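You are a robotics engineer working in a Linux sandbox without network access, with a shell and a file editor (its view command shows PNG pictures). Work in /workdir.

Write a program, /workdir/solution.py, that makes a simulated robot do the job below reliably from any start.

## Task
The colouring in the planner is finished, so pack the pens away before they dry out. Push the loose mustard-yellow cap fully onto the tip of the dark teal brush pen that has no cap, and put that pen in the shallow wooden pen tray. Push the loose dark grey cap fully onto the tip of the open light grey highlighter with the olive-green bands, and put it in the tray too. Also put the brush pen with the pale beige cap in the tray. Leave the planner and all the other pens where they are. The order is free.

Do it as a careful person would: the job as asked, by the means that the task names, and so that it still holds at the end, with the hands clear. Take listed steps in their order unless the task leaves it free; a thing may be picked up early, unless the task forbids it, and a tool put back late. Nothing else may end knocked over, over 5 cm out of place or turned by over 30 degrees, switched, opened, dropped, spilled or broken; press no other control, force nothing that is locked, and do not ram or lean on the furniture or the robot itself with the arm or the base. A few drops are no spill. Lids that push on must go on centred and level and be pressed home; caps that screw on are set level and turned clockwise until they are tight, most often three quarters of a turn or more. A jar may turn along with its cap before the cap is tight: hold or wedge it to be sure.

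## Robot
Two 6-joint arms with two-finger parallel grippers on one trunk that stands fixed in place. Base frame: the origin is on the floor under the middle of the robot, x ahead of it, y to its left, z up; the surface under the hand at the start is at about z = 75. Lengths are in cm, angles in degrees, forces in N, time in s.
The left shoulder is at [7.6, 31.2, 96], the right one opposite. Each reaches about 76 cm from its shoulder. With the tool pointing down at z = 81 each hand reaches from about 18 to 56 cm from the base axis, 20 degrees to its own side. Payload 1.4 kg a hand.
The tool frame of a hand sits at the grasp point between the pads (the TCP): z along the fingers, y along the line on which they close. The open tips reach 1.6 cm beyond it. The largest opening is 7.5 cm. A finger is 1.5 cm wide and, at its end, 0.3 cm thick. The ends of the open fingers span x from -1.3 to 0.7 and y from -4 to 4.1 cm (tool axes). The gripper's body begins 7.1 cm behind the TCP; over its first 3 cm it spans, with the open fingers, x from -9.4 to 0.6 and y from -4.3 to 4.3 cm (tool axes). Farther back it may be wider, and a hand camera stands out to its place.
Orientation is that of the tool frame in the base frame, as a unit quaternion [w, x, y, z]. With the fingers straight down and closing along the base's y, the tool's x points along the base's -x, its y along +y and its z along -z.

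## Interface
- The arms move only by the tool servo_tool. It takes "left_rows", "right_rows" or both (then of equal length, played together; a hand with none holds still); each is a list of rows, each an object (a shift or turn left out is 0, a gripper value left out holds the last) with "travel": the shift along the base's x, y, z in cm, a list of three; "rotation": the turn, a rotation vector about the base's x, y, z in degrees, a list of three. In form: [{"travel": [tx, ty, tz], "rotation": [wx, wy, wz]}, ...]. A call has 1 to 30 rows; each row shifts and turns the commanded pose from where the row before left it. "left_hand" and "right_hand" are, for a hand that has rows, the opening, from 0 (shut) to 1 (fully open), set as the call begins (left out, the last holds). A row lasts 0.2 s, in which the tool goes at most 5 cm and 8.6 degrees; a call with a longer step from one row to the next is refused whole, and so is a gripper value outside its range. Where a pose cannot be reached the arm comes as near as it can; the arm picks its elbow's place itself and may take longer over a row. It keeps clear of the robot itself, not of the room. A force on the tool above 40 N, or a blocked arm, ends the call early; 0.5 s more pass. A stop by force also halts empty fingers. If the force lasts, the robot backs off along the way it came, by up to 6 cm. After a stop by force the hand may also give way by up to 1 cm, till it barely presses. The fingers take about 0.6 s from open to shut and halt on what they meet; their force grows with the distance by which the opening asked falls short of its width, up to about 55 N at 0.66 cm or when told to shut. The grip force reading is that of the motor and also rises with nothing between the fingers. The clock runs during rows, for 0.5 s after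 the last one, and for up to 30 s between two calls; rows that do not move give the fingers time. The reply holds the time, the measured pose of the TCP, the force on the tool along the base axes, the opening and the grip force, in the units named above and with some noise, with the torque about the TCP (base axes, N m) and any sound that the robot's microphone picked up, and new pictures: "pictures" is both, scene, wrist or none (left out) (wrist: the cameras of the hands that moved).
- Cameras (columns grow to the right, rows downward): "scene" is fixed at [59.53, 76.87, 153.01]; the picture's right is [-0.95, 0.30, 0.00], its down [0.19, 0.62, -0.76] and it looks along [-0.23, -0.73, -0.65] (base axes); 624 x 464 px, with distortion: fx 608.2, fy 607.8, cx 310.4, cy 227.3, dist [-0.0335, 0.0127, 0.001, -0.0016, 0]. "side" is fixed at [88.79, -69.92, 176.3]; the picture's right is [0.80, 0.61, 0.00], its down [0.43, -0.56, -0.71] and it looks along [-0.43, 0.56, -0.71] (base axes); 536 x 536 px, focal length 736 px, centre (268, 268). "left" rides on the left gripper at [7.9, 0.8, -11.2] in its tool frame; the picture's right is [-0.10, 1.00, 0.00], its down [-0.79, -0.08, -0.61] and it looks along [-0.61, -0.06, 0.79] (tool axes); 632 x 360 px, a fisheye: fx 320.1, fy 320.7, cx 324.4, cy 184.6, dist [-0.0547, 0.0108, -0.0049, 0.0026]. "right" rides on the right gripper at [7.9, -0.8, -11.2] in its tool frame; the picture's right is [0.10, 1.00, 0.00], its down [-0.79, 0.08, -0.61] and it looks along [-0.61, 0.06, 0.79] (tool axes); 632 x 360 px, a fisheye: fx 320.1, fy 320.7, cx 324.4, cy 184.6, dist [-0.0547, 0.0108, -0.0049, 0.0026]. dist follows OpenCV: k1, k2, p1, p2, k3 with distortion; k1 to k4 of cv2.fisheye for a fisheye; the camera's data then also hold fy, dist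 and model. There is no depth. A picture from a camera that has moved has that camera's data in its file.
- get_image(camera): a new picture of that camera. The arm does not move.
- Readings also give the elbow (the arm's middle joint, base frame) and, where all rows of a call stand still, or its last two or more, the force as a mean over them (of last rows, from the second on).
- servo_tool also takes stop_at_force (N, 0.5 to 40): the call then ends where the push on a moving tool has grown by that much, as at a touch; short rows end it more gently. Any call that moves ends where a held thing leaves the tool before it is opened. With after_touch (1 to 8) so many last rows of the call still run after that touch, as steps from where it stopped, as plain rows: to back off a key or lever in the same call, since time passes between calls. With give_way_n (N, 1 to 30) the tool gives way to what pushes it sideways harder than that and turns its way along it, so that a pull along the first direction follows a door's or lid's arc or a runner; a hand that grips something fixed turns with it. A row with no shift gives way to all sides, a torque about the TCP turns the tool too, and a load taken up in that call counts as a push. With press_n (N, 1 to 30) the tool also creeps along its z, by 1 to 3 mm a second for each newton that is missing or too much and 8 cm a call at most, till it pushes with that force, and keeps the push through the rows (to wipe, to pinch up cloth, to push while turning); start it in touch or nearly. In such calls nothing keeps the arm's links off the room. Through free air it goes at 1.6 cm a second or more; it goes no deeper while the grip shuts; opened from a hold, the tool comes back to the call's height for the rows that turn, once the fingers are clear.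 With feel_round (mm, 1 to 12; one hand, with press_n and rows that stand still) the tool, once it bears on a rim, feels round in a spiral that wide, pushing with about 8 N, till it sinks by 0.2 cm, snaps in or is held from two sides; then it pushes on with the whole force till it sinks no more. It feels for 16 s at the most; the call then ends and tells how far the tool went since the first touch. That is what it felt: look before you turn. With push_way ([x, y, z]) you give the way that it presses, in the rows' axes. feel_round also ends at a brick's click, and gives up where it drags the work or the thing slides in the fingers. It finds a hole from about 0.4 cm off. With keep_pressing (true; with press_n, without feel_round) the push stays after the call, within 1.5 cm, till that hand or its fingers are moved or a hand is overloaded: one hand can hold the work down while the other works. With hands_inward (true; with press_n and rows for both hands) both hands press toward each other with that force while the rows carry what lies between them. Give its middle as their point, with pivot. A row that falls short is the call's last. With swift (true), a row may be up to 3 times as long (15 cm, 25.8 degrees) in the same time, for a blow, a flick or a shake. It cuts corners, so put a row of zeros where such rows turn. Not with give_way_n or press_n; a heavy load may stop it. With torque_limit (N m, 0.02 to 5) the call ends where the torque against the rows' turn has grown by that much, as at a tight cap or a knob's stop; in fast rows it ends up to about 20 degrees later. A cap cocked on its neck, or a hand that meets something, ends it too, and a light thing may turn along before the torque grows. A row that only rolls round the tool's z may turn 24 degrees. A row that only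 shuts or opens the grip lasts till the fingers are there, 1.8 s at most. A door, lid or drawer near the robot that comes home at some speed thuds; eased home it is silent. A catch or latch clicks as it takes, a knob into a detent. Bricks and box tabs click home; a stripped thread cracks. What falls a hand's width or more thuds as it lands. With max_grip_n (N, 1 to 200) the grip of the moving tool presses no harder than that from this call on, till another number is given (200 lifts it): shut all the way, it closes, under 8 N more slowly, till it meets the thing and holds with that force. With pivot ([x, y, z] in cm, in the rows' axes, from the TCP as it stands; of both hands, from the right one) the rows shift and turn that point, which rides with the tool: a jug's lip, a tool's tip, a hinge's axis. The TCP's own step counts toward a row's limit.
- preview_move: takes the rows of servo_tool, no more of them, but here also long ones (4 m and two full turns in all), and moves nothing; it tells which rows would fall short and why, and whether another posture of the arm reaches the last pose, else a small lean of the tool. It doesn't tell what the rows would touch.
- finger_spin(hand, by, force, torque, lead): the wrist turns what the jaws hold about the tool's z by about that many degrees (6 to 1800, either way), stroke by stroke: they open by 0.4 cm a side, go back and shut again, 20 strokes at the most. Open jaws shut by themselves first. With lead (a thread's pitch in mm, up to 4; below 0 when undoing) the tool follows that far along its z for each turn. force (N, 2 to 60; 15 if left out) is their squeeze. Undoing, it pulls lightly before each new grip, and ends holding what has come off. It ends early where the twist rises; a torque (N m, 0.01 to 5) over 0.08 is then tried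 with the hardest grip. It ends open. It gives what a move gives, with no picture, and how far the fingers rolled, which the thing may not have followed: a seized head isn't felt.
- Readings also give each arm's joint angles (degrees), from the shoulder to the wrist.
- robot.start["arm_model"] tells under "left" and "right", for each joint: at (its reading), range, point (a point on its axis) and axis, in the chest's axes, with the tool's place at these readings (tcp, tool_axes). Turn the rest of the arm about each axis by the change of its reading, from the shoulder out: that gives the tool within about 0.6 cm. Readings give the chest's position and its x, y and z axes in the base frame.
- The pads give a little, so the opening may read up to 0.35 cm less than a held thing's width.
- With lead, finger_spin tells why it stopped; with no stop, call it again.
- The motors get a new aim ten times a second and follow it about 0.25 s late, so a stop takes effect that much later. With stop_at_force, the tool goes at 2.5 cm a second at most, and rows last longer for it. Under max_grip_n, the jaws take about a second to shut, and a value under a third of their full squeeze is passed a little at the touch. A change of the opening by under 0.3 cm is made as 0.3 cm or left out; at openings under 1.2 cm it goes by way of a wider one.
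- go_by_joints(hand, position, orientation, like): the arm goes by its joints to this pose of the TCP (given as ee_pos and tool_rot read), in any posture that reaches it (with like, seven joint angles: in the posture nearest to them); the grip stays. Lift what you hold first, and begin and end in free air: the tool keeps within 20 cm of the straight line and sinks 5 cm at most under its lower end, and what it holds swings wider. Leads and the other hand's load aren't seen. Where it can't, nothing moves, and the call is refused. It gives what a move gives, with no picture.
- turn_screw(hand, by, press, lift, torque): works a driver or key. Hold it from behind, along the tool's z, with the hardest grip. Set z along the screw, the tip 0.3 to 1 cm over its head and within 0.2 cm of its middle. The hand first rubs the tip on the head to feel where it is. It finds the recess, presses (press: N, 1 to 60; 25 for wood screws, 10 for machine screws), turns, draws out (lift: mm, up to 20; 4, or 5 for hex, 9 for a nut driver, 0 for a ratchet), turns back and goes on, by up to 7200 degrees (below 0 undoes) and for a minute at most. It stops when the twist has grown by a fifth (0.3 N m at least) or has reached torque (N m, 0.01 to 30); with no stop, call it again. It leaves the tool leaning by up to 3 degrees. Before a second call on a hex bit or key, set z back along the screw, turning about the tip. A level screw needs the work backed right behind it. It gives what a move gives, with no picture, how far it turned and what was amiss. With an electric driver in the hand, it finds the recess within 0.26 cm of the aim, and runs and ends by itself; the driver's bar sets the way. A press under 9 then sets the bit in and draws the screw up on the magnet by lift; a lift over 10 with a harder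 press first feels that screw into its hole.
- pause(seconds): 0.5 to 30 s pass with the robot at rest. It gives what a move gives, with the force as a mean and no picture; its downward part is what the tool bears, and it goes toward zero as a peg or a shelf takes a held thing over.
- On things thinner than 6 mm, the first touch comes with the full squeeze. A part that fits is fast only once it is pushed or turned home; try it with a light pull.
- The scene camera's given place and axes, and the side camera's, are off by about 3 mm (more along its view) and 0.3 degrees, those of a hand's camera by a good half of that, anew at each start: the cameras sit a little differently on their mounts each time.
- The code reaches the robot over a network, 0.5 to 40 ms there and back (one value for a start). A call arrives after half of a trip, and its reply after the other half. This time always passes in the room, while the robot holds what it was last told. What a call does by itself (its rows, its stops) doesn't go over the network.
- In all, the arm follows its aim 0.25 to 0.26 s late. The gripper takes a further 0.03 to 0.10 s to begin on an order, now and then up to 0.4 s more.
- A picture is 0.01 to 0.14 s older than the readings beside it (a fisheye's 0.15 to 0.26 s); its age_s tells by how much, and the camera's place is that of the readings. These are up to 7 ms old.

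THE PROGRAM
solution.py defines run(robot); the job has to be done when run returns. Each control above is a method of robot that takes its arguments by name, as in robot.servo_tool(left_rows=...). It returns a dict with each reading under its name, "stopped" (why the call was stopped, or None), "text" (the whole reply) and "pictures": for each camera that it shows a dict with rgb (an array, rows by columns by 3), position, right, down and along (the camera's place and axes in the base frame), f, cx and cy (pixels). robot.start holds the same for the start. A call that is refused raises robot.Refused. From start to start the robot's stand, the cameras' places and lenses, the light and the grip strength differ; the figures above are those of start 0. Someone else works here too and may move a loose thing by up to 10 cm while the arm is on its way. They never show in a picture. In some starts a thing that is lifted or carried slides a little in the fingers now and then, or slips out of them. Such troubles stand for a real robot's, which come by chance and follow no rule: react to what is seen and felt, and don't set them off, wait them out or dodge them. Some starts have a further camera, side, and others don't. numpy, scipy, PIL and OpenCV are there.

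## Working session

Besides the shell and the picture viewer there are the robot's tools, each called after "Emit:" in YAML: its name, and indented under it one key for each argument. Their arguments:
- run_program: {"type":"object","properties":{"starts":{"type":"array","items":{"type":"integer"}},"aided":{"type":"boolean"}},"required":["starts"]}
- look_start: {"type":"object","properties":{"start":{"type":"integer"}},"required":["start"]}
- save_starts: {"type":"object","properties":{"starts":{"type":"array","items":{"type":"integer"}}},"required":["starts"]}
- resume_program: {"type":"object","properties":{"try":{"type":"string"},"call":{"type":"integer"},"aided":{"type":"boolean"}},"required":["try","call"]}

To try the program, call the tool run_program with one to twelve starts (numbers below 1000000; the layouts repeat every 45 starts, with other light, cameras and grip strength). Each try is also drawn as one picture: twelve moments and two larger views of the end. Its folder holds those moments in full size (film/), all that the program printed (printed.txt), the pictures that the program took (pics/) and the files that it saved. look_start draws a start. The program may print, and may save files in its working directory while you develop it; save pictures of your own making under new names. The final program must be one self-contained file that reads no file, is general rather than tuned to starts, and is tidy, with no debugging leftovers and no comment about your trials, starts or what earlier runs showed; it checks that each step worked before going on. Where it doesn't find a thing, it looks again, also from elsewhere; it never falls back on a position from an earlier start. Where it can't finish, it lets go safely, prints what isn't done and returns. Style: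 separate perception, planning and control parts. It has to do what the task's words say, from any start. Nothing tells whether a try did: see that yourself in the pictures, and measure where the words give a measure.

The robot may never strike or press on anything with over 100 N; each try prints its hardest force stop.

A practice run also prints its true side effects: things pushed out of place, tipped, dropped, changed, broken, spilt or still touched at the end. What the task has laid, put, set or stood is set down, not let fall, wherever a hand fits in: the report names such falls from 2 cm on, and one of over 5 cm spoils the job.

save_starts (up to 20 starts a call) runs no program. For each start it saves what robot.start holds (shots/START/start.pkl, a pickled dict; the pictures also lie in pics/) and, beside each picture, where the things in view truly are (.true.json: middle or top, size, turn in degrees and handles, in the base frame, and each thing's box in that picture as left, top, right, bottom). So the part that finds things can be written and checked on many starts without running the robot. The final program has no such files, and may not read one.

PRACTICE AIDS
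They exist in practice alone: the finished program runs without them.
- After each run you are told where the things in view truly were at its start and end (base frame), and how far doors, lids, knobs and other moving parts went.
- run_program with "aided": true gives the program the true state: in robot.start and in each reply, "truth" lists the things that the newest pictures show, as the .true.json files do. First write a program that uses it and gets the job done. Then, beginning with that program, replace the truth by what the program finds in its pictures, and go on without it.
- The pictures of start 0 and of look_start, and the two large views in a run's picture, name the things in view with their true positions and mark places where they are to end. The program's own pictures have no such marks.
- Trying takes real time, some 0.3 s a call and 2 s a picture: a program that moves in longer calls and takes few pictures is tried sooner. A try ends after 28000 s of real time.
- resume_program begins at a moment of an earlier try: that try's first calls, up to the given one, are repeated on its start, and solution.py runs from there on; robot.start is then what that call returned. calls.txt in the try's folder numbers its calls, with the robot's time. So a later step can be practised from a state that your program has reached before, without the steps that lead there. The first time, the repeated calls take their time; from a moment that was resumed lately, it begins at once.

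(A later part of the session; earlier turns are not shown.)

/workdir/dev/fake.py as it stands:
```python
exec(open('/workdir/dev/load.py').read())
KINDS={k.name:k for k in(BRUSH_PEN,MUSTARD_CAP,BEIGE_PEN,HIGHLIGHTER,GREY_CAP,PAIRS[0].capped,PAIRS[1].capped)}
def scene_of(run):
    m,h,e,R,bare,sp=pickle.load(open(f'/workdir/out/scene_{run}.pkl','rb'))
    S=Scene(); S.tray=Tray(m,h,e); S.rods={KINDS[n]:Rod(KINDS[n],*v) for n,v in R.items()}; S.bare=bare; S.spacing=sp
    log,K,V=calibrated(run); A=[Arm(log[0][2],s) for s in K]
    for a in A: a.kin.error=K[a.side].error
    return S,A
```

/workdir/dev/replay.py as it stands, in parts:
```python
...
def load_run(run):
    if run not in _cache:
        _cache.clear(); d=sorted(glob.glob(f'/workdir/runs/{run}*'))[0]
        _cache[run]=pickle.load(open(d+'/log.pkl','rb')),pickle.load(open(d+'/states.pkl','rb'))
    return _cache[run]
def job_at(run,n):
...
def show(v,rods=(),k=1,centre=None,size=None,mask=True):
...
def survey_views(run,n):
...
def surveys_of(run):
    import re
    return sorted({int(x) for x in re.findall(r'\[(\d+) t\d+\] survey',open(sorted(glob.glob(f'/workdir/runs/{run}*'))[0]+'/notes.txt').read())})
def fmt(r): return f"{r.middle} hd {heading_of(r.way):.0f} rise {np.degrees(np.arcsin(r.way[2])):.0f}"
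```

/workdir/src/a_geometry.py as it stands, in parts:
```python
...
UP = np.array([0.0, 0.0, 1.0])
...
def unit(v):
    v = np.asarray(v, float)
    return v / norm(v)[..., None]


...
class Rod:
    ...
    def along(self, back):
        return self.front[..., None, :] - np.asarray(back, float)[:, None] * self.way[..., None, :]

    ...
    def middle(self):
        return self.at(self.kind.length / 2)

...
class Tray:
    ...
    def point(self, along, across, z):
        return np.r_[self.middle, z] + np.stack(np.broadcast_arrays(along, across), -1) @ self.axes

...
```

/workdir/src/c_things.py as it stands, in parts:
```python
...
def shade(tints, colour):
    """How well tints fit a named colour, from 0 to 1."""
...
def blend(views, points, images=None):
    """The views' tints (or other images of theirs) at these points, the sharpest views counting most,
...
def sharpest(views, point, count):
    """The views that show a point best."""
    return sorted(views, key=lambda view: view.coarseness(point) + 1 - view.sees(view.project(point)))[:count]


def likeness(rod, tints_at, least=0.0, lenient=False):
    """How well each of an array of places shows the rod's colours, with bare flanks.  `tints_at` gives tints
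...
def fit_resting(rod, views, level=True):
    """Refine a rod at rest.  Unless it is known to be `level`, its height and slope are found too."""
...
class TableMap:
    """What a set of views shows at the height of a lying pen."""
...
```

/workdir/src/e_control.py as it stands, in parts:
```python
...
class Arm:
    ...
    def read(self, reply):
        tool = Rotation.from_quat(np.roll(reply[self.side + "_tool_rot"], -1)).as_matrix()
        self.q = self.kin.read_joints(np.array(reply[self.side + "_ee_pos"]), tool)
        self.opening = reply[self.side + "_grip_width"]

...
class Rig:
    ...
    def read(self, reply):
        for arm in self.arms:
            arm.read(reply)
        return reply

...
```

```bash
cd /workdir; sed -n 300,576p src/c_things.py
```

```text
        weights += weight
    return total / weights


SURE = 0.25


def recognise(rod, views):
    """A resting rod refined by the views, and how surely they show it there, from 0 to 1.
    One view is taken for a close look at a known thing: it need not show all of it, and tells nothing of its height."""
    close = len(views) == 1
    fit = fit_resting(rod, views, close)
    rod, sureness = fit.rod, fit.good * fit.support
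    if rod.standing:
        return rod, sureness * upright_likeness(rod.as_array, views)[0]
    if rod.kind.ring:
        sureness *= ramp(ring_gleam(rod, views), -0.1, 0.05)
    if rod.kind is BRUSH_PEN and not close:
        sureness *= ramp(taper_misfit(rod, views), 0.08, 0.025)
    return rod, sureness * likeness(rod.as_array, lambda points: blend(views, points), lenient=close)[0]


def patch_mask(view, kind):
    """Where a view shows the colour of a cap's patch, without the details that are much finer than the cap."""
    size = 2 * round(0.17 * view.lens[0, 0] / (view.eye[2] - TABLE_Z)) + 1
    mask = cv2.morphologyEx(shade(view.tints, kind.patch[2]).astype(np.float32), cv2.MORPH_OPEN,
                            cv2.getStructuringElement(cv2.MORPH_ELLIPSE, (size, size)))
    return cv2.GaussianBlur(mask, (0, 0), size / 5)


def patch_likeness(rod, views, masks):
    """How well each of an array of places shows a cap's patch of colour, and none of that colour round it."""
    first, last, _ = rod.kind.patch
    spine, total, weights = rod.along(np.linspace(first + 0.25, last - 0.25, 7)), 0.0, 1e-9
    for view, mask in zip(views, masks):
        across = np.cross(unit(spine[:, 3] - view.eye), rod.way)
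        slant = norm(across)[:, None]
        beyond = rod.way * (0.25 + (0.25 + rod.kind.radius * np.sqrt(1 - slant**2)) / slant)
        lengthwise = np.concatenate([spine, spine[:, :1] + beyond[:, None], spine[:, -1:] - beyond[:, None]], 1)
        sideways = (rod.kind.radius * np.array([-0.6, 0, 0.6, -1.5, 1.5]))[:, None] * unit(across)[:, None]
        pixels = view.project(lengthwise[:, :, None] + sideways[:, None])
        shades, seen = view.sample(mask, pixels), view.sees(pixels)
        around = np.c_[shades[:, :7, 3:].mean(1), shades[:, 7:, :3].mean(2)]
        weight = seen.mean((1, 2)) ** 12 * slant[:, 0] ** 2 / (view.coarseness(spine[:, 3]) + 0.05) ** 4
        total += weight * (shades * seen)[:, :7, :3].mean((1, 2)) * (1 - 0.7 * around).prod(1)
        weights += weight
    return total / weights


def recognise_patch(rod, views, swing=10.0):
    """Like recognise, for a cap that lies among other things: its place is refined by its colour alone,
    and its heading is doubted by `swing`."""
    kind, chance, lift = rod.kind, np.random.default_rng(0), 0.5 * (len(views) > 1)
    centre, masks = np.mean(kind.patch[:2]), [patch_mask(view, kind) for view in views]
    state = np.r_[rod.at(centre), heading_of(rod.way), np.degrees(np.arcsin(rod.way[2]))]
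    spread = np.array([0.6, 0.6, lift, swing, 14 * lift])
    for _ in range(10):
        trials = state + spread * chance.standard_normal((600, 5))
        trials[:, 2] = np.clip(trials[:, 2], TABLE_Z + kind.radius, Tray.RIM_Z + 0.8)
        ways = direction(trials[:, 3], trials[:, 4])
        scores = patch_likeness(Rod(kind, trials[:, :3] + centre * ways, ways), views, masks)
        best = trials[np.argsort(0.0002 * trials[:, 4] ** 2 - scores)[:10]]
        state, spread = best[0], 0.4 * spread + 0.35 * best.std(0)
    way = direction(*state[3:])
    return Rod(kind, state[:3] + centre * way, way), scores.max()


def right_way_round(rod, views):
    """A cap found by its patch, turned end for end if its ring or its collar shows on the other side."""
    def evidence(rod):
        if rod.kind.ring:
            return ring_gleam(rod, views)
        first, last, colour = rod.kind.colours[0]
        across = np.array([-0.4, 0.0, 0.4])[:, None, None] * unit(np.cross(rod.way, UP))
        return shade(blend(views, rod.along(np.linspace(first, last, 5)) + across)[0], colour).mean()

    return max(rod, Rod(rod.kind, rod.at(sum(rod.kind.patch[:2])), -rod.way), key=evidence)


class TableMap:
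    """What a set of views shows at the height of a lying pen."""

    HEIGHT = TABLE_Z + 0.6

    def __init__(self, views):
        self.views, self.plan = views, Plan(0.2)
        self.tints, self.seen = blend(views, self.plan.points(self.HEIGHT))
        wood = ndimage.binary_opening((shade(self.tints, "wood") > 0.5) & self.seen, np.ones((5, 5)))
        patches, _ = ndimage.label(wood)
        self.bare = wood & (np.bincount(patches.ravel())[patches] * self.plan.step**2 > 40)
        near_wood = ndimage.distance_transform_edt(~self.bare) * self.plan.step < 1.6
        self.on_table = near_wood & (self.plan.xy[..., 0] > PLATFORM[1, 0] + 1.5)

    def tints_at(self, points):
        return self.plan.lookup(self.tints, points), self.plan.lookup(self.seen, points)

    def shows(self, rod):
        """Whether the views are sharp enough at a rod's place to tell if it is there."""
        points = rod.spine()
        return np.any([view.sees(view.project(points)) & (view.coarseness(points) < 0.16) for view in self.views], 0).all()

    def lying(self, kind, allowed):
        """Rough places at which a thing of this kind may lie."""
        first, last, colour = kind.colours[0]
        seeds = self.plan.points(self.HEIGHT)[(shade(self.tints, colour) > 0.6) & self.seen & allowed]
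        seeds = seeds[::len(seeds) // 6000 + 1]
        ways = direction(np.arange(0, 360, 2 if kind.length > 10 else 6))
        fronts = seeds[:, None] + ways * (first + last) / 2
        rods = Rod(kind, fronts.reshape(-1, 3), np.tile(ways, (len(seeds), 1)))
        likely = shade(self.tints_at(rods.at(first))[0], colour) * shade(self.tints_at(rods.at(last))[0], colour) > 0.1
        rods = Rod(kind, rods.front[likely], rods.way[likely])
        return best_apart(rods, likeness(rods, self.tints_at, 0.2), 0.2)

    def standing(self, kind, allowed):
        """Rough places at which a cap of this kind may stand on its mouth."""
        tops = self.plan.points(TABLE_Z + kind.length - 0.2)
        tints, seen = blend(self.views, tops)
        fronts = tops[(shade(tints, kind.colours[0][2]) > 0.4) & seen & allowed] - (kind.length - 0.2) * UP
        rods = Rod(kind, fronts, np.tile(DOWN, (len(fronts), 1)))
        return best_apart(rods, upright_likeness(rods, self.views), 0.2)

    def surest(self, found, allowed):
        found = [(rod, sureness) for rod, sureness in found if self.plan.lookup(allowed, rod.middle)]
        return max(found, key=lambda entry: entry[1], default=(None, 0.0))

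    def find(self, kind, tray):
        """The likeliest thing of this kind outside the tray's own row of pens, and how surely it is one."""
        allowed = self.on_table & ~tray.taken(self.plan.xy)
        guesses = self.lying(kind, allowed) + (self.standing(kind, allowed) if kind is GREY_CAP else [])
        return self.surest([recognise(guess, self.views) for guess in guesses], allowed)

    def patches(self, kind, heights):
        """How much of a cap's patch colour shows round each place at these heights."""
        masks = [patch_mask(view, kind) for view in self.views]
        shades = [blend(self.views, self.plan.points(height), masks)[0][..., 0] for height in heights]
        return ndimage.gaussian_filter(shades, 0.4 / self.plan.step, axes=(1, 2))

    def find_fallen(self, kind, before, allowed):
        """Like find, for a cap among other things; its colour must be new there since the map `before`."""
        heights, found = TABLE_Z + np.array([0.7, 1.3, 2.1]), []
        old = ndimage.maximum_filter(before.patches(kind, heights), (1, 5, 5))
        new = (self.patches(kind, heights) - old) * allowed
        while new.max() > 0.15 and len(found) < 6:
            level, *cell = np.unravel_index(new.argmax(), new.shape)
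            point = np.r_[self.plan.xy[tuple(cell)], heights[level]]
            new[:, norm(self.plan.xy - point[:2]) < 2.5] = 0
            views, way = sharpest(self.views, point, 5), direction(0)
            rod, sureness = recognise_patch(Rod(kind, point + np.mean(kind.patch[:2]) * way, way), views, 70.0)
            known = self.plan.lookup(old[level], rod.along(np.linspace(*kind.patch[:2], 5))).mean()
            found.append((right_way_round(rod, views), sureness * (1 - known)))
        return self.surest(found, allowed)

    def find_tray(self):
        """The tray, found from the row of teal pens in it, or None."""
        teal = shade(self.tints, "teal") * self.seen
        cell = np.unravel_index(ndimage.gaussian_filter(teal, 4 / self.plan.step).argmax(), teal.shape)
        row = np.r_[self.plan.xy[cell], Tray.RIM_Z]
        gx, gy = np.gradient(ndimage.gaussian_filter(teal, 1)) * (norm(self.plan.xy - row[:2]) < 6)
        heading = np.degrees(np.arctan2(-2 * (gx * gy).sum(), (gy**2 - gx**2).sum())) / 2
        views = sharpest(self.views, row, 4)
        tray, _ = find_rim(views, Tray(row[:2], heading), 8.0, np.arange(-3, 3.1, 1.5))
        tray, plain = find_rim(views, tray, 0.6, np.arange(-1.5, 1.6, 0.5))
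        if plain < 0.06:
            return None
        if tray.local(row)[1] < 0:
            tray.heading += 180
        across = np.arange(-Tray.INNER[1], Tray.INNER[1], 0.1)
        points = tray.point(np.linspace(-6, 2, 17)[:, None], across, Tray.FLOOR_Z + 0.5)
        pens = shade(blend(views, points)[0], "teal").mean(0) > 0.5
        tray.edge = across[pens.argmax()] - 0.1
        return tray


class Scene:
    """What is known of the table: the tray, the job's things that are at rest, and the room among the others.
    `jumbled` names the caps that have fallen among other things and are known by their colour alone."""

    def __init__(self):
        self.tray, self.tray_views, self.first_table = None, [], None
        self.rods, self.jumbled, self.plan = {}, set(), Plan(0.2)
        self.bare = np.zeros(self.plan.shape, bool)
        self.spacing = np.zeros(self.plan.shape)

    def update(self, table, kinds):
        """Take in a new map, and seek the things of these kinds in it."""
        tray = table.find_tray()
        if tray is not None:
            self.move_tray(tray)
            self.tray_views = table.views
        if self.tray is None:
            return
        self.first_table = self.first_table or table
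        self.seek(table, kinds)
        for kind in kinds:
            if kind.patch and kind not in self.rods:
                self.seek_fallen(table, kind)
        points = self.plan.points(TABLE_Z)
        self.bare = np.where(table.seen, table.bare, self.bare) | (self.tray.inside(points) > -1.2)
        for rod in self.rods.values():
            self.bare |= rod.distance(points) < (3.0 if rod.standing else 0.85)
        self.spacing = ndimage.distance_transform_edt(self.bare) * self.plan.step

    def seek(self, table, kinds):
        """Find the things that lie in the open; a thing whose place the map does not show is taken to have stayed."""
        self.rods = {kind: rod for kind, rod in self.rods.items() if kind not in self.jumbled}
        self.jumbled, found = set(), []
        for kind in kinds:
            again = recognise(self.rods[kind], table.views) if kind in self.rods else (None, 0.0)
            found.append(again if again[1] > SURE else table.find(kind, self.tray))
        self.rods = {kind: rod for kind, rod in self.rods.items() if not table.shows(rod)}
        for rod, sureness in sorted(found, key=lambda entry: -entry[1]):
            if sureness > SURE and self.apart(rod.middle, rod.kind) > 0:
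                self.rods[rod.kind] = self.settled(rod, table.views)

    def seek_fallen(self, table, kind):
        points = self.plan.points(TABLE_Z)
        allowed = (table.on_table | (self.tray.inside(points) > -1)) & (self.apart(points, kind) > 0.2)
        rod, sureness = table.find_fallen(kind, self.first_table, allowed)
        if sureness > 0.4:
            self.rods[kind] = rod
            self.jumbled.add(kind)

    def settled(self, rod, views):
        """The rod refitted as lying level, unless something props it up."""
        height = self.floor(rod.middle) + rod.kind.radius
        if rod.standing or rod.middle[2] > height + 0.75 or abs(rod.way[2]) > 0.04 + 0.25 / rod.kind.length:
            return rod
        return fit_resting(Rod(rod.kind, np.r_[rod.front[:2], height], unit(rod.way * [1, 1, 0])), views).rod

    def move_tray(self, tray):
        """Note where the tray now is; what lay in it has gone along."""
        if self.tray is not None:
            tray.edge = self.tray.edge
            for kind, rod in self.rods.items():
                if self.tray.inside(rod.middle) > 0:
                    self.rods[kind] = rod.in_hand(*self.tray.frame).carried(*tray.frame)
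        self.tray = tray

    def tray_stays(self, view):
        """Whether a view shows the tray's own row of pens where the last survey did, if it shows the row at all."""
        along, across = grid(np.arange(-11, 11.1, 0.3), np.arange(self.tray.edge - 0.3, Tray.INNER[1] + 1.5, 0.3))
        points = self.tray.point(along, across, Tray.FLOOR_Z + 0.7)
        before, known = blend(self.tray_views, points)
        shifts = np.transpose(grid(*[np.arange(-3, 3.1, 0.3)] * 2, [0]))
        now, seen = blend([view], points + shifts[:, None])
        seen = (seen & known)[..., None]
        before, now = (seen * (tints - (seen * tints).sum(1, keepdims=True) / (seen.sum(1, keepdims=True) + 1e-9))
                       for tints in (before, now))
        match = (before * now).sum((1, 2)) / np.sqrt((before**2).sum((1, 2)) * (now**2).sum((1, 2)) + 1e-9)
        match[seen.mean((1, 2)) < 0.15] = 0
        return not match.any() or match[norm(shifts) < 1].max() > max(0.45, match.max() - 0.08)

    def floor(self, points):
        return np.where(self.tray.inside(points) > 0, Tray.FLOOR_Z, TABLE_Z)

    def apart(self, points, ignoring=None):
        """The level distance from each point to the nearest of the job's things."""
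        distances = [rod.distance(points) for kind, rod in self.rods.items() if kind is not ignoring]
        return np.min(distances, 0, initial=np.inf)

    def room(self, points, ignoring=None):
        """The level distance from each point to the nearest thing, wall or edge."""
        inside = self.tray.inside(points)
        within = np.minimum(inside, self.tray.edge - self.tray.local(points)[..., 1])
        room = np.where(inside > 0, within, np.minimum(self.plan.lookup(self.spacing, points), -inside - Tray.WALL))
        return np.minimum(room, self.apart(points, ignoring))

    def hemmed_in(self, rod):
        """Whether a cap lies on the floor with no room for a finger beside it."""
        tight = rod.kind in self.jumbled or self.room(rod.middle, rod.kind) < 0.95
        crosswise = self.tray.taken(rod.middle) and abs(rod.way @ self.tray.axes[1]) > 0.25
        low = rod.middle[2] < self.floor(rod.middle) + rod.kind.radius + 0.75
        return bool(rod.kind.patch) and not rod.standing and tight and low and not crosswise

    def packed(self, kind):
        rod = self.rods.get(kind)
        return rod is not None and self.tray.inside(rod.spine()).min() > -1.2 and rod.spine()[:, 2].max() < Tray.RIM_Z
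```

```bash
cd /workdir; ls runs/022* | head -30; cat dev/n.sh; grep -n "TROUBLE\|MSG" runs/022*/*26*/notes.txt 2>/dev/null | cut -c1-220 | head -20
```

```text
runs/022_start20:
calls.txt
film
film.png
log.pkl
notes.txt
pics
printed.txt
solution.py
states.pkl

runs/022_start21:
calls.txt
film
film.png
log.pkl
notes.txt
pics
printed.txt
solution.py
states.pkl

runs/022_start22:
calls.txt
film
film.png
log.pkl
notes.txt
pics
printed.txt
#!/bin/bash
# n.sh RUN from to [pattern to drop]
awk -v a=$2 -v b=$3 '{ if (match($0,/^\[[0-9]+/)) n=substr($0,2,RLENGTH-1)+0; if (n>=a && n<=b) print }' $(ls -d /workdir/runs/$1* | head -1)/notes.txt | grep -vE "${4:-zzzz}" | sed -E 's/\(array\(//; s/np.float64//g; s/ +/ /g' | cut -c1-${W:-200}
```

```bash
cd /workdir; cat dev/t53.py dev/t51.py dev/dry.py dev/exp_drop.py; cat dev/replay.py
```

```text
exec(open('/workdir/dev/replay.py').read())
run=sys.argv[1]; log,_=load_run(run)
for n in range(int(sys.argv[2]),int(sys.argv[3])):
    o=log[n][2]; side=sys.argv[4]
    print(n,{k:(len(v) if isinstance(v,list) else v) for k,v in log[n][1].items()},np.array(o[side+'_ee_pos']),o[side+'_contact_force'],o[side+'_grip_width'],o[side+'_grip_force'],[ (t['centre'],t['yaw'],t['tilt']) for t in o.get('truth',[]) if t['name']==sys.argv[5]])
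# for every logged survey and kind: sureness of the true candidate and of the best false one
exec(open('/workdir/dev/replay.py').read())
NAMES={BRUSH_PEN:'ochre brush pen',MUSTARD_CAP:'ochre pen cap',HIGHLIGHTER:'olive highlighter',GREY_CAP:'olive highlighter cap',BEIGE_PEN:'sand brush pen',PAIRS[0].capped:'olive highlighter',PAIRS[1].capped:'ochre brush pen'}
for run in sys.argv[1:]:
  log,_=load_run(run)
  for n in surveys_of(run):
    try: J,V=survey_views(run,n)
    except Exception as e: print(run,n,'skip',e); continue
    if len(V)<3: continue
    T=TableMap(V); tray=J.scene.tray; allowed=T.on_table&~tray.taken(T.plan.xy); out=[]
    kinds=[BEIGE_PEN]+[k for p in PAIRS for k in([p.capped] if p in J.capped else [p.pen,p.cap])]
    for kind in kinds:
        if J.holder(kind): continue
        t=[truth(log[v.n][2],NAMES[kind]) for v in V]; t=[x for x in t if x and 'centre' in x]
        res=[recognise(g,V) for g in T.lying(kind,allowed)+(T.standing(kind,allowed) if kind is GREY_CAP else [])]
        res.sort(key=lambda e:-e[1]); ok=[e for e in res if t and norm(np.array(t[0]['centre'])-e[0].middle)<1.5]
        best=ok[0] if ok else None
        bad=[e for e in res if best is None or norm(e[0].middle-best[0].middle)>1.5 or e[0].way@best[0].way<0.9]
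        x=f"{kind.name.replace('capped','c')[:7]} {best[1] if best else -1:.2f}/{bad[0][1] if bad else 0:.2f}"
        if kind is BRUSH_PEN: x+=f" m{taper_misfit(best[0],V) if best else -1:.3f}/{min([taper_misfit(e[0],V) for e in bad],default=1):.3f}"
        if kind is GREY_CAP and best and not best[0].standing: x+=f" ring {ring_gleam(best[0],V):.2f}"
        if bad and bad[0][1]>0.2: x+=f" !{bad[0][0].middle[:2].round()}"
        out.append(x)
    print(run,n,len(V),' | '.join(out),flush=True)
# dry run: ideal arms, stubbed vision.  dry.py layout [seed with disturbances]
exec(open('/workdir/dev/fake.py').read())
from types import SimpleNamespace as NS
RUNS=('010_start0','010_start5','010_start6','010_start7')
class World:
    Refused=RuntimeError
    def __init__(s,layout,seed):
        run=RUNS[layout]; fn=f'/workdir/out/start_{run}.pkl'
        if not os.path.exists(fn): pickle.dump({k:v for k,v in pickle.load(open(f'/workdir/runs/{run}/log.pkl','rb'))[0][2].items() if k!='pictures'},open(fn,'wb'))
        s.start=pickle.load(open(fn,'rb')); m,h,e,R,s.bare,sp=pickle.load(open(f'/workdir/out/scene_{run}.pkl','rb'))
        s.tray=Tray(m,h,e); s.rods={KINDS[n]:Rod(KINDS[n],*v) for n,v in R.items()}; s.arms={k:Arm(s.start,k) for k in('left','right')}
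        s.calls=0; s.rng=np.random.default_rng(seed); s.seed=seed; s.worst={}; s.moves=1 if seed else 0; s.slips=2 if seed else 0
        s.cmd={k:a.kin.chain(a.q)[:2] for k,a in s.arms.items()}
    def note(s,k,v):
        if v<s.worst.get(k,(99,))[0]: s.worst[k]=(round(float(v),2),s.calls)
    def servo_tool(s,**k):
        s.calls+=1; o=dict(stopped=None,text='')
        for side,a in s.arms.items():
            if side+'_hand' in k:
                want=k[side+'_hand']*7.5
                if a.held and want>1.3:
                    r=a.load; z=75+0.5*(s.tray.inside(r.middle)>0)
                    if r.kind.name in('grey cap','mustard cap') and s.snapped: pass
                    else: s.rods[r.kind]=Rod(r.kind,np.r_[r.front[:2],z],DOWN) if r.standing else Rod(r.kind,np.r_[r.front[:2],z+r.kind.radius],unit(r.way*[1,1,0]))
                    a.held=None; s.snapped=False
                if want==0 and not a.held:
                    for kind,r in list(s.rods.items()):
                        if r.distance(a.pose[0]+a.pose[1][:,2])<0.3: a.held=s.rods.pop(kind).in_hand(*a.pose); a.held=JOB.lasthold.held if JOB.lasthold.held.kind is kind else a.held
                a.opening=max(want,2*a.held.kind.radius if a.held else 0)
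            tcp,tool=s.cmd[side]
            for r in k.get(side+'_rows',[]):
                assert norm(np.array(r.get('travel',[0,0,0.])))<5 and norm(np.array(r.get('rotation',[0,0,0.])))<8.6
                if r:
                    tcp=tcp+np.array(r['travel']); tool=turn(r['rotation'])@tool; a.q=a.kin.read_joints(tcp,tool)
                    b=a.kin.body(a.q); o2=s.arms['left' if side=='right' else 'right']
                    s.note('plat',(norm(np.maximum(np.maximum(PLATFORM[0]-b,b-PLATFORM[1]),0))-BODY_RADII).min())
                    s.note('arms',gap_between(b[3:],BODY_RADII[3:],o2.kin.body(o2.q)[3:],BODY_RADII[3:])); s.note('margin',a.kin.margin(a.q)); s.note('low',lowest(*a.pose,a.held,a.opening)-75)
            s.cmd[side]=tcp,tool
            if a.held and s.slips and len(k.get(side+'_rows',[]))>8 and s.rng.random()<0.06:
                r=a.load; way=unit(r.way*[1,1,0]); r=Rod(r.kind,np.r_[r.front[:2],75+r.kind.radius],way)
                if JOB.scene.room(r.spine(),r.kind).min()>1:
                    print('   SLIP',r.kind.name,r.middle); s.rods[r.kind]=r; a.held=None; a.opening=0; s.slips-=1; o['stopped']='left the tool'
            o[side+'_ee_pos']=tcp; o[side+'_tool_rot']=np.roll(Rotation.from_matrix(tool).as_quat(),1); o[side+'_grip_width']=a.opening
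        return o
    snapped=False
DRAG=np.zeros(6)
def look(s,*arms): W.calls+=1; s.check_grips(); return [NS(tcp=a.pose[0],tool=a.pose[1],arm=a,hide_balls=lambda *x:0) for a in arms]
Rig.look=look
calibrate=lambda v:1000
def TableMap(views): return NS(views=views,find_tray=lambda:Tray(W.tray.middle,W.tray.heading,W.tray.edge),find_fallen=lambda *a:(None,0.0),on_table=True,find=lambda k,t:(W.rods.get(k),1.0*(k in W.rods)),shows=lambda r:True,seen=np.ones_like(W.bare),bare=W.bare)
def recognise(rod,views):
    t=W.rods.get(rod.kind)
    return (t,1.0) if t is not None and norm(t.middle-rod.middle)<1.2 else (rod,0.0)
Scene.settled=lambda s,r,v:r
fit_held=lambda h,v:Fit(h.carried(v.tcp,v.tool),1,np.array([2.]),2)
fit_facing=lambda h,v,o,c:Fit(h.carried(v.tcp,v.tool),1,np.array([2.,2]),0)
Scene.tray_stays=lambda s,v:True; is_bare=lambda v,p:True
def press(s,rest,f,*a):
    W.calls+=1
    if f>=14 and not W.snapped:
        s.rig.heard.append('snap'); W.snapped=True; a=W.arms[s.pen_arm.side]; a.held=Rod(s.pair.capped,a.held.at(s.pair.depth-s.pair.cap.length),a.held.way)
Capping.press=press
def pre(cls,name,f):
    g=getattr(cls,name); setattr(cls,name,lambda *a,**k:(f(*a,**k),g(*a,**k))[1])
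def on_take(s,h):
    JOB.lasthold=h; r=s.scene.rods[h.held.kind]; print(W.calls,'take',h.held.kind.name,h.arm.side,f'back {h.held.pad_place:.1f}',h.held.way,'at',r.middle)
    if W.moves and W.rng.random()<0.3:
        for _ in range(50):
            d=direction(W.rng.uniform(0,360))*W.rng.uniform(4,10); m=Rod(r.kind,r.front+d,r.way)
            if s.scene.room(m.spine(),r.kind).min()>1.5 and m.middle[0]<r.middle[0]+3: W.rods[r.kind]=m; W.moves-=1; print('   MOVED',d); break
pre(Handling,'take',on_take)
pre(Handling,'put',lambda s,a,p:print(W.calls,'put',a.side,p.middle,heading_of(p.way).round()))
pre(Capping,'carry_out',lambda s:print(W.calls,'meet',s.pen_arm.side,s.meeting.tip,heading_of(s.meeting.way).round(),s.meeting.way[2].round(2),np.array(s.meeting.rolls),[np.abs(a.kin.strain(a.kin.joints(*s.meeting.pose(a.held,r)),15*s.meeting.push(r),s.meeting.tip)).max().round() for r,a in enumerate(s.arms)]))
pre(Job,'work',lambda s:globals().__setitem__('JOB',s))
for spec in sys.argv[1:]:
    lay,seed=(list(map(int,spec.split(':')))+[0])[:2]; W=World(lay,seed); t=time.time(); print('== layout',lay,'seed',seed); run(W); print('calls',W.calls,W.worst,'cpu',round(time.time()-t))

# experiment: let caps go over awkward places, then get them back
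def drop_over(job, arm, point, rng):
    rig = job.rig
    for _ in range(400):
        tool = hand_axes(direction(rng.uniform(0, 360)), rng.uniform(-10, 10), rng.uniform(-10, 10))
        tcp = np.r_[point[:2], 85.0]; tcp[2] += CLEAR_Z + 0.5 - lowest(tcp, tool, arm.held, arm.opening)
        way = direction(rng.choice([-90, 90]) + rng.uniform(-30, 30))
        if min(arm.kin.margin(arm.kin.joints(tcp + k * way, tool)) for k in (-6, 6)) > 12 and all(np.isfinite(posture_cost(job.scene, arm.kin, (tcp + k * way)[None], tool[None], None)) for k in (-4, 0, 6)): break
    rig.stand_by(rig.other(arm)); rig.travel(arm, tcp - 3 * way, tool)
    path = arm.kin.joints(tcp + np.array([-1.0, 1.5, 4, 6])[:, None] * way, np.array([tool] * 4))
    arm.held = None
    rig.play({arm: path}, opening=3.0); rig.play({arm: [arm.aim]}, rest=6)
def _last_truth(kind):
    t = [t for l in REC.log[-30:] for t in l[2].get('truth', []) if t['name'] == _NAMES[kind.name] and 'centre' in t]
    return t and (t[-1]['centre'], t[-1]['yaw'], t[-1]['tilt'])
def _run(robot):
    job = Job(robot); rng = np.random.default_rng(int(abs(robot.start['right_ee_pos'][0] * 1000)))
    def get(kind): job.persist(lambda: job.holder(kind), lambda: job.handling.take(job.routes(kind).best(lambda h: 0).hold))
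    for kind in (GREY_CAP, MUSTARD_CAP):
        get(kind)
        for k in range(3 if kind is GREY_CAP else 2):
            arm = job.holder(kind)
            if not arm: break
            p = job.scene.tray.point(rng.uniform(-8, 9), rng.uniform(-1, 10) if k < 2 else rng.choice([-12, 12]) + rng.uniform(-1, 1), 0); say('DROP', kind.name, p)
            try: drop_over(job, arm, p, rng)
            except Trouble: pass
            job.stale = True; n = len(REC.log); job.persist(lambda: True); t = _last_truth(kind); j = kind in job.scene.jumbled
            get(kind); say('RESULT', kind.name, t, 'jumbled' if j else '', 'GOT' if job.holder(kind) else 'LOST', 'setbacks', job.setbacks, loud=True)
        if job.holder(kind): job.persist(lambda: not job.holder(kind), lambda: job.put_aside(job.holder(kind)))
    _snap('end', job)
exec(open('/workdir/dev/fake.py').read())
class Stub:
    Refused=RuntimeError
    def __init__(s,start): s.start=start
    def servo_tool(s,**k): return s.reply
_cache={}
def load_run(run):
    if run not in _cache:
        _cache.clear(); d=sorted(glob.glob(f'/workdir/runs/{run}*'))[0]
        _cache[run]=pickle.load(open(d+'/log.pkl','rb')),pickle.load(open(d+'/states.pkl','rb'))
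    return _cache[run]
def job_at(run,n):
    log,states=load_run(run); st=pickle.loads([s for s in states if s[0]<=n][-1][2])
    stub=Stub(log[0][2]); J=Job(stub); stub.reply=log[n][2]; J.rig.read(stub.reply); S=J.scene
    for a,e,aim,h in zip(J.rig.arms,st['err'],st['aim'],st['held']):
        a.kin.error=e; a.aim=aim; a.held=h and Rod(KINDS[h[0]],h[1],h[2])
    if st['tray']: S.tray=Tray(*st['tray'])
    S.rods={KINDS[k]:Rod(KINDS[k],*v) for k,v in st['rods'].items()}
    S.bare=np.unpackbits(st['bare'])[:S.bare.size].reshape(S.bare.shape)>0; S.spacing=ndimage.distance_transform_edt(S.bare)*S.plan.step
    J.capped={p for p,c in zip(PAIRS,st['capped']) if c}
    arms=[a for a in J.rig.arms if a.side in stub.reply.get('pictures',{})]
    J.rig.check_grips=lambda:None
    return J,(J.rig.look(*arms) if arms else [])
def show(v,rods=(),k=1,centre=None,size=None,mask=True):
    im=v.rgb[...,::-1].copy()
    if mask: im[...,2]=np.where(v.clear>0,im[...,2],np.minimum(im[...,2].astype(int)+50,255))
    im=cv2.resize(im,None,fx=k,fy=k,interpolation=cv2.INTER_CUBIC)
    for r in rods: draw_rod(im,v,r,(0,255,0),k)
    if centre is not None:
        c=(v.project(centre)*k).astype(int); im=np.pad(im,((size[1],size[1]),(size[0],size[0]),(0,0)))
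        im=im[c[1]+size[1]//2:c[1]+size[1]*3//2,c[0]+size[0]//2:c[0]+size[0]*3//2]
    return np.ascontiguousarray(im)
def survey_views(run,n):
    import re
    log,states=load_run(run); notes=open(sorted(glob.glob(f'/workdir/runs/{run}*'))[0]+'/notes.txt').read()
    looks=[s[0] for s in states if s[1]=='look' and s[0]<=n]; marks=[int(x) for x in re.findall(r'\[(\d+) t\d+\] (?:survey| spot| patch| load| face|TROUBLE)',notes)]
    last=max([m for m in marks if m<n],default=0); later=[s[0] for s in states if s[0]>=n and s[1]!='look']+[states[-1][0]]
    J,_=job_at(run,later[0]); V=[]
    for l in looks:
        if l>last:
            for v in job_at(run,l)[1]: v.kin.error=[a for a in J.rig.arms if a.side==v.kin.side][0].kin.error; v.place(); v.n=l; V.append(v)
    return J,V
def surveys_of(run):
    import re
    return sorted({int(x) for x in re.findall(r'\[(\d+) t\d+\] survey',open(sorted(glob.glob(f'/workdir/runs/{run}*'))[0]+'/notes.txt').read())})
def fmt(r): return f"{r.middle} hd {heading_of(r.way):.0f} rise {np.degrees(np.arcsin(r.way[2])):.0f}"
```

```bash
cd /workdir; grep -n "TROUBLE\|MSG" runs/022_start26/notes.txt | cut -c1-260 | head -30; echo; grep -h "land " runs/022_*/notes.txt | awk '{print $NF}' | sort -n | awk '{a[NR]=$1} END{for(i=0;i<=10;i++) printf "%s ", a[int(1+(NR-1)*i/10)]; print NR}'
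```

```text
96:[98 t231] MSG None snap ['heard: snap']
160:[173 t393] MSG stopped in row 1 (right hand): the force on the tool passed its limit at 40 N (the readings are from after the stop); the commanded pose is now the measured one None ['stops so far: 1, the hardest at 40 N', 'stopped in row 1 (right hand): th
161:[173 t393] TROUBLE a move was cut short: stopped in row 1 (right hand): the force on the tool passed its limit at 40 N (the readings are from after the stop); the commanded pose is now the measured one
163:[192 t442] MSG None thud ['heard: thud', 'stops so far: 1, the hardest at 40 N']
191:[234 t546] MSG None None ["right hand out of reach, approached as far as the arm can: row 5 (row 5: the arm would meet the robot's body; short by 0.3 cm and 1.0 degrees)", 'stops so far: 1, the hardest at 40 N']
192:[234 t546] TROUBLE a move was cut short: out of reach
196:[235 t547] MSG None None ["right hand out of reach, approached as far as the arm can: row 1 (row 1: the arm would meet the robot's body; short by 0.4 cm and 0.0 degrees)", 'stops so far: 1, the hardest at 40 N']
197:[235 t547] TROUBLE a move was cut short: out of reach
268:[287 t654] MSG None snap ['heard: snap', 'stops so far: 1, the hardest at 40 N']

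-0.31 -0.20 -0.12 -0.02 0.01 0.03 0.07 0.11 0.16 0.29 1.08 143
```

```bash
cd /workdir; tail -22 runs/022_start20/notes.txt | cut -c1-220; python3 dev/t51.py 022_start20
```

```text
[257 t558]    glide left [-0.08 -0.05  0.19]
[257 t558]   land -0.31
[259 t562]    glide left [-0.07  0.06 -0.15]
[260 t563]  load beige-capped pen mid [63.22 15.51 79.33] hd -24.2 rise -0.3 sup 1.00 [3.4] 1 back 13.37>13.67 T (array([62.4, 16. , 79.7]), -114.0, 90)
[260 t563]  width 0.88
[260 t563] PUT left beige-capped pen mid [38.07 -9.86 76.  ] hd -0.3 rise 0.0
[262 t568]  load beige-capped pen mid [38.18 -9.63 79.83] hd -0.7 rise -0.7 sup 1.00 [3.4] 1 back 13.67>13.69 T (array([37.3, -9.4, 80. ]), -90.0, 91)
[264 t573]    glide left [-0.08 -0.03 -0.  ]
[265 t573]  load beige-capped pen mid [38.01 -9.87 78.22] hd -0.5 rise 0.1 sup 1.00 [3.4] 1 back 13.69>13.68 T (array([37.2, -9.6, 78.4]), -90.0, 90)
[267 t578]    glide left [ 0.04 -0.09  0.12]
[268 t580]    glide left [ 0.02  0.13 -0.15]
[269 t582]    glide left [-0.17 -0.   -0.27]
[270 t583]    glide left [-0.06  0.01  0.04]
[270 t583]  tucked beige-capped pen mid [38.52 -9.86 76.  ] hd -0.3 rise 0.0
[271 t586]    glide left [ 0.02 -0.24  0.34]
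[271 t586]   land -0.16
[273 t591]    glide left [-0.06 -0.   -0.07]
[275 t594]  spot beige-capped pen mid [ 38.37 -10.17  76.  ] hd -0.4 rise -0.0 sure 0.68 moved [-0.15 -0.32 -0.  ] T (array([37.7, -9.9, 76. ]), -90.0, 90)
[304 t664] survey Tray(middle=array([38.02, -0.11]), heading=np.float64(-0.0645612164250795), edge=np.float64(-2.2000000000000353)) [] 
      beige-capped pen mid [38.23 -9.94 76.  ] hd -0.2 rise -0.0 
      capped brush pen mid [37.63 -4.5  76.  ] hd -179.5 rise 0.0
[305 t672] end cpu 56
022_start20 30 14 beige-c 0.80/0.12 | open hi 0.85/0.00 | grey ca 0.70/0.00 | open br 0.51/0.00 m0.042/0.073 | mustard 0.82/0.00
022_start20 304 14 beige-c -1.00/0.00 | c highl -1.00/0.00 | c brush -1.00/0.00
```

```bash
cd /workdir; cat > dev/t55.py <<'EOF'
# why a packed pen is not recognised in the last survey
exec(open('/workdir/dev/replay.py').read())
for run in sys.argv[1:]:
    n=surveys_of(run)[-1]
    log,states=load_run(run)
    J,V=survey_views(run,n)
    # rods as known before the survey
    J0,_=job_at(run,V[0].n)
    T=TableMap(V); out=[]
    for kind,rod in J0.scene.rods.items():
        fit=fit_resting(rod,V,False); r=fit.rod
        out.append(f"{kind.name[:9]} sup {fit.support:.2f} a{fit.anchors} like {likeness(r.as_array,lambda p:blend(V,p))[0]:.2f} len {likeness(r.as_array,lambda p:blend(V,p),lenient=True)[0]:.2f} z {r.middle[2]:.2f}")
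        if len(sys.argv)==2:
            print(kind.name,fmt(rod),'->',fmt(r))
            flanks = [(0.2 * kind.length, 0.9 * kind.length, "warm", side * (kind.radius + 0.6)) for side in (-1, 1)]
            for first,last,colour,off in [p+(0.0,) for p in kind.colours]+flanks:
                pts=r.along(np.linspace(first,last,7))+off*unit(np.cross(r.way,UP)); t,s=blend(V,pts); print('   ',first,last,colour,off,shade(t,colour).mean().round(2),t.mean(0))
    print(run,' | '.join(out),flush=True)
    if len(sys.argv)==2:
        c=J.scene.tray.point(0,-7,76); vs=sharpest(V,c,4)
        ims=[show(v,[],2,c,(600,400),False) for v in vs]
        cv2.imwrite('/workdir/out/t55.png',np.vstack([np.hstack(ims[:2]),np.hstack(ims[2:])]))
EOF
python3 dev/t55.py 022_start20; W=230 dev/n.sh 022_start26 160 175; python3 dev/t53.py 022_start26 166 176 right "ochre pen cap"
```

```text
capped highlighter [38.24 -7.41 76.05] hd 180 rise -0 -> [37.95 -7.28 76.16] hd 179 rise -0
    6.7 13.0 light 0.0 1.0 [ 0.78  0.27 -0.04]
    4.0 6.2 banded 0.0 0.77 [0.45 0.22 0.07]
    14.3 14.8 warm 0.0 1.0 [0.29 0.08 0.15]
    0.3999999999999999 3.1 dark 0.0 0.9 [ 0.81  0.3  -0.21]
    -1.6 -0.8999999999999999 warm 0.0 1.0 [0.24 0.06 0.05]
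    2.7200000000000006 12.240000000000002 warm -1.15 0.99 [ 0.33  0.1  -0.19]
    2.7200000000000006 12.240000000000002 warm 1.15 1.0 [ 0.28  0.08 -0.17]
capped brush pen [37.76 -4.68 76.  ] hd -180 rise -0 -> [37.61 -4.51 76.12] hd -180 rise 0
    8.0 12.0 teal 0.0 1.0 [ 0.99  0.48 -0.49]
    16.0 18.4 teal 0.0 1.0 [ 0.93  0.46 -0.63]
    19.6 20.0 warm 0.0 1.0 [ 0.07 -0.01 -0.64]
    3.55 4.35 teal 0.0 1.0 [ 1.09  0.57 -0.59]
    0.5 2.5 mustard 0.0 1.0 [-0.7  -0.08 -0.34]
    -1.2000000000000002 -0.7000000000000002 warm 0.0 1.0 [ 0.07 -0.01 -0.38]
    3.78 17.009999999999998 warm -1.1 1.0 [ 0.27  0.08 -0.24]
    3.78 17.009999999999998 warm 1.1 0.99 [ 0.34  0.1  -0.19]
beige-capped pen [ 38.37 -10.17  76.  ] hd -0 rise -0 -> [38.15 -9.95 76.15] hd -0 rise 0
    8.0 12.0 teal 0.0 1.0 [ 0.99  0.48 -0.42]
    16.0 18.4 teal 0.0 1.0 [ 0.99  0.49 -0.51]
    19.6 20.0 warm 0.0 1.0 [0.24 0.06 0.09]
    3.55 4.35 teal 0.0 1.0 [ 1.    0.48 -0.44]
    0.5999999999999996 2.4 beige 0.0 1.0 [0.39 0.09 0.16]
    3.78 17.009999999999998 warm -1.1 0.99 [ 0.32  0.1  -0.08]
    3.78 17.009999999999998 warm 1.1 1.0 [ 0.3   0.09 -0.21]
022_start20 capped hi sup 0.49 a35 like 1.00 len 1.00 z 76.16 | capped br sup 0.81 a17 like 1.00 len 1.00 z 76.12 | beige-cap sup 0.90 a10 like 1.00 len 1.00 z 76.15
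[160 t361] glide left [0.2 0.06 0.07]
[162 t364] spot open brush pen mid [46.3 25.99 75.5 ] hd 79.5 rise -0.0 sure 0.98 moved [ 0.3 -0.01 -0. ] T [46.2, 25.5, 75.5]), -11.0, 90)
[162 t364] TAKE mustard cap right back 4.0 way [1. 0. 0.]
[167 t382] spot mustard cap mid [36.05 17.92 75.61] hd -19.6 rise -0.0 sure 1.00 moved [-0.11 0.02 -0. ] T [36.2, 17.5, 75.6]), -110.0, 91)
[169 t387] glide right [-0.13 -0.11 -0.87]
[170 t387] spot mustard cap mid [36.21 17.83 75.61] hd -20.4 rise 0.0 sure 1.00 moved [ 0.15 -0.09 -0. ] T [36.2, 17.5, 75.6]), -110.0, 91)
[171 t389] glide right [-0.05 0.02 -0.07]
[172 t392] glide right [0.01 0.17 0.95]
[172 t392] land 0.45
[173 t393] MSG stopped in row 1 (right hand): the force on the tool passed its limit at 40 N (the readings are from after the stop); the commanded pose is now the measured one None ['stops so far: 1, the hardest at 40 N', 'stopped
[173 t393] TROUBLE a move was cut short: stopped in row 1 (right hand): the force on the tool passed its limit at 40 N (the readings are from after the stop); the commanded pose is now the measured one
[174 t395] glide right [ 0.02 -0.24 0.07]
166 {'right_rows': 6, 'right_hand': 1.0} [33.65 19.56 82.22] [1.0, 1.1, 2.3] 7.5 0.0 [([36.2, 17.5, 75.6], -110.0, 91)]
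167 {'right_rows': 1, 'pictures': 'wrist'} [33.65 19.56 82.21] [1.0, 0.6, 2.7] 7.5 0.0 [([36.2, 17.5, 75.6], -110.0, 91)]
168 {'right_rows': 9, 'right_hand': 0.6666666666666666} [33.28 19.62 79.3 ] [1.0, 1.7, -0.7] 5.0 0.1 [([36.2, 17.5, 75.6], -110.0, 91)]
169 {'right_rows': 6, 'right_hand': 0.6666666666666666} [33.29 19.3  78.83] [-3.0, -3.9, -1.9] 5.0 0.1 [([36.2, 17.5, 75.6], -110.0, 91)]
170 {'right_rows': 1, 'pictures': 'wrist'} [33.29 19.31 78.85] [-0.9, -3.3, -1.2] 5.0 0.1 [([36.2, 17.5, 75.6], -110.0, 91)]
171 {'right_rows': 6, 'right_hand': np.float64(0.4266666666666667)} [33.53 19.36 78.94] [-3.9, -7.4, 0.8] 3.2 0.1 [([36.2, 17.5, 75.6], -110.0, 91)]
172 {'right_rows': 12} [33.58 19.53 77.97] [-1.8, -5.9, 1.9] 3.2 0.3 [([36.2, 17.5, 75.6], -110.0, 91)]
173 {'right_rows': 4, 'right_hand': 0.0} [33.53 19.48 78.23] [4.1, 9.5, -0.5] 1.03 6.9 [([36.5, 17.5, 75.8], -109.0, 90)]
174 {'right_rows': 10} [33.6  19.17 81.97] [0.8, 2.4, -0.8] 1.08 9.7 [([36.4, 17.3, 79.5], -110.0, 90)]
175 {'right_rows': 30} [ 30.83 -43.13  92.46] [4.6, -1.4, 1.3] 1.07 9.2 [([28.7, -42.1, 91.0], 82.0, 88)]
```

```bash
cd /workdir; python3 dev/t55.py $(ls runs | grep -E "^(022|019)_") 2>&1 | cut -c1-220
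```

```text
019_start10 open high sup 0.98 a14 like 1.00 len 1.00 z 75.60 | capped br sup 0.98 a12 like 1.00 len 1.00 z 76.10 | beige-cap sup 0.98 a8 like 1.00 len 1.00 z 76.08
019_start11 capped hi sup 0.68 a33 like 1.00 len 1.00 z 76.12 | capped br sup 0.88 a18 like 1.00 len 1.00 z 76.07 | beige-cap sup 0.97 a8 like 1.00 len 1.00 z 76.12
019_start12 capped hi sup 0.59 a39 like 1.00 len 1.00 z 76.23 | capped br sup 0.99 a20 like 1.00 len 1.00 z 76.16 | beige-cap sup 0.95 a9 like 1.00 len 1.00 z 76.14
019_start13 beige-cap sup 0.85 a3 like 0.83 len 0.83 z 75.48 | open brus sup 0.79 a5 like 0.33 len 0.38 z 75.45 | mustard c sup 0.54 a9 like 1.00 len 1.00 z 75.27 | grey cap sup 0.77 a7 like 1.00 len 1.00 z 76.00
019_start14 capped hi sup 0.73 a32 like 1.00 len 1.00 z 76.06 | capped br sup 0.90 a14 like 1.00 len 1.00 z 76.07 | beige-cap sup 0.96 a10 like 1.00 len 1.00 z 76.06
019_start15 capped hi sup 0.76 a41 like 0.87 len 0.87 z 76.11 | capped br sup 0.92 a16 like 1.00 len 1.00 z 76.17 | beige-cap sup 0.88 a12 like 1.00 len 1.00 z 76.17
019_start16 capped hi sup 0.80 a41 like 1.00 len 1.00 z 76.21 | capped br sup 0.97 a19 like 1.00 len 1.00 z 76.27 | beige-cap sup 0.98 a9 like 1.00 len 1.00 z 76.24
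019_start17 capped hi sup 0.76 a42 like 1.00 len 1.00 z 76.06 | capped br sup 0.98 a17 like 1.00 len 1.00 z 76.06 | beige-cap sup 0.94 a12 like 1.00 len 1.00 z 76.04
019_start18 capped hi sup 0.68 a32 like 1.00 len 1.00 z 76.13 | capped br sup 0.91 a14 like 1.00 len 1.00 z 76.13 | beige-cap sup 0.99 a9 like 1.00 len 1.00 z 76.13
019_start19 capped hi sup 0.68 a31 like 1.00 len 1.00 z 76.16 | capped br sup 0.91 a17 like 1.00 len 1.00 z 76.17 | beige-cap sup 0.89 a8 like 1.00 len 1.00 z 76.18
022_start20 capped hi sup 0.49 a35 like 1.00 len 1.00 z 76.16 | capped br sup 0.81 a17 like 1.00 len 1.00 z 76.12 | beige-cap sup 0.90 a10 like 1.00 len 1.00 z 76.15
022_start21 capped hi sup 0.74 a39 like 1.00 len 1.00 z 76.17 | capped br sup 0.96 a13 like 1.00 len 1.00 z 76.23 | beige-cap sup 0.97 a10 like 1.00 len 1.00 z 76.16
022_start22 capped hi sup 0.74 a22 like 1.00 len 1.00 z 76.17 | capped br sup 0.82 a13 like 1.00 len 1.00 z 76.17 | beige-cap sup 0.91 a9 like 1.00 len 1.00 z 76.16
022_start23 capped hi sup 0.68 a35 like 1.00 len 1.00 z 76.06 | capped br sup 0.97 a18 like 1.00 len 1.00 z 76.11 | beige-cap sup 0.97 a8 like 1.00 len 1.00 z 76.15
022_start24 capped hi sup 0.98 a43 like 1.00 len 1.00 z 76.16 | capped br sup 0.89 a17 like 1.00 len 1.00 z 75.31 | beige-cap sup 0.94 a13 like 1.00 len 1.00 z 76.10
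022_start25 capped hi sup 0.73 a21 like 1.00 len 1.00 z 76.17 | capped br sup 0.91 a13 like 1.00 len 1.00 z 76.15 | beige-cap sup 0.90 a9 like 1.00 len 1.00 z 76.18
022_start26 capped hi sup 0.95 a40 like 0.74 len 0.74 z 76.10 | capped br sup 0.99 a17 like 1.00 len 1.00 z 76.08 | beige-cap sup 0.99 a11 like 1.00 len 1.00 z 76.09
022_start27 capped hi sup 0.76 a37 like 1.00 len 1.00 z 76.22 | capped br sup 0.85 a12 like 1.00 len 1.00 z 76.21 | beige-cap sup 0.97 a12 like 1.00 len 1.00 z 76.19
022_start28 capped hi sup 0.72 a22 like 1.00 len 1.00 z 76.12 | capped br sup 0.85 a15 like 1.00 len 1.00 z 76.12 | beige-cap sup 0.89 a9 like 1.00 len 1.00 z 76.15
022_start29 capped hi sup 0.88 a34 like 1.00 len 1.00 z 76.18 | capped br sup 0.96 a15 like 1.00 len 1.00 z 76.15 | beige-cap sup 0.87 a8 like 1.00 len 1.00 z 76.15
```

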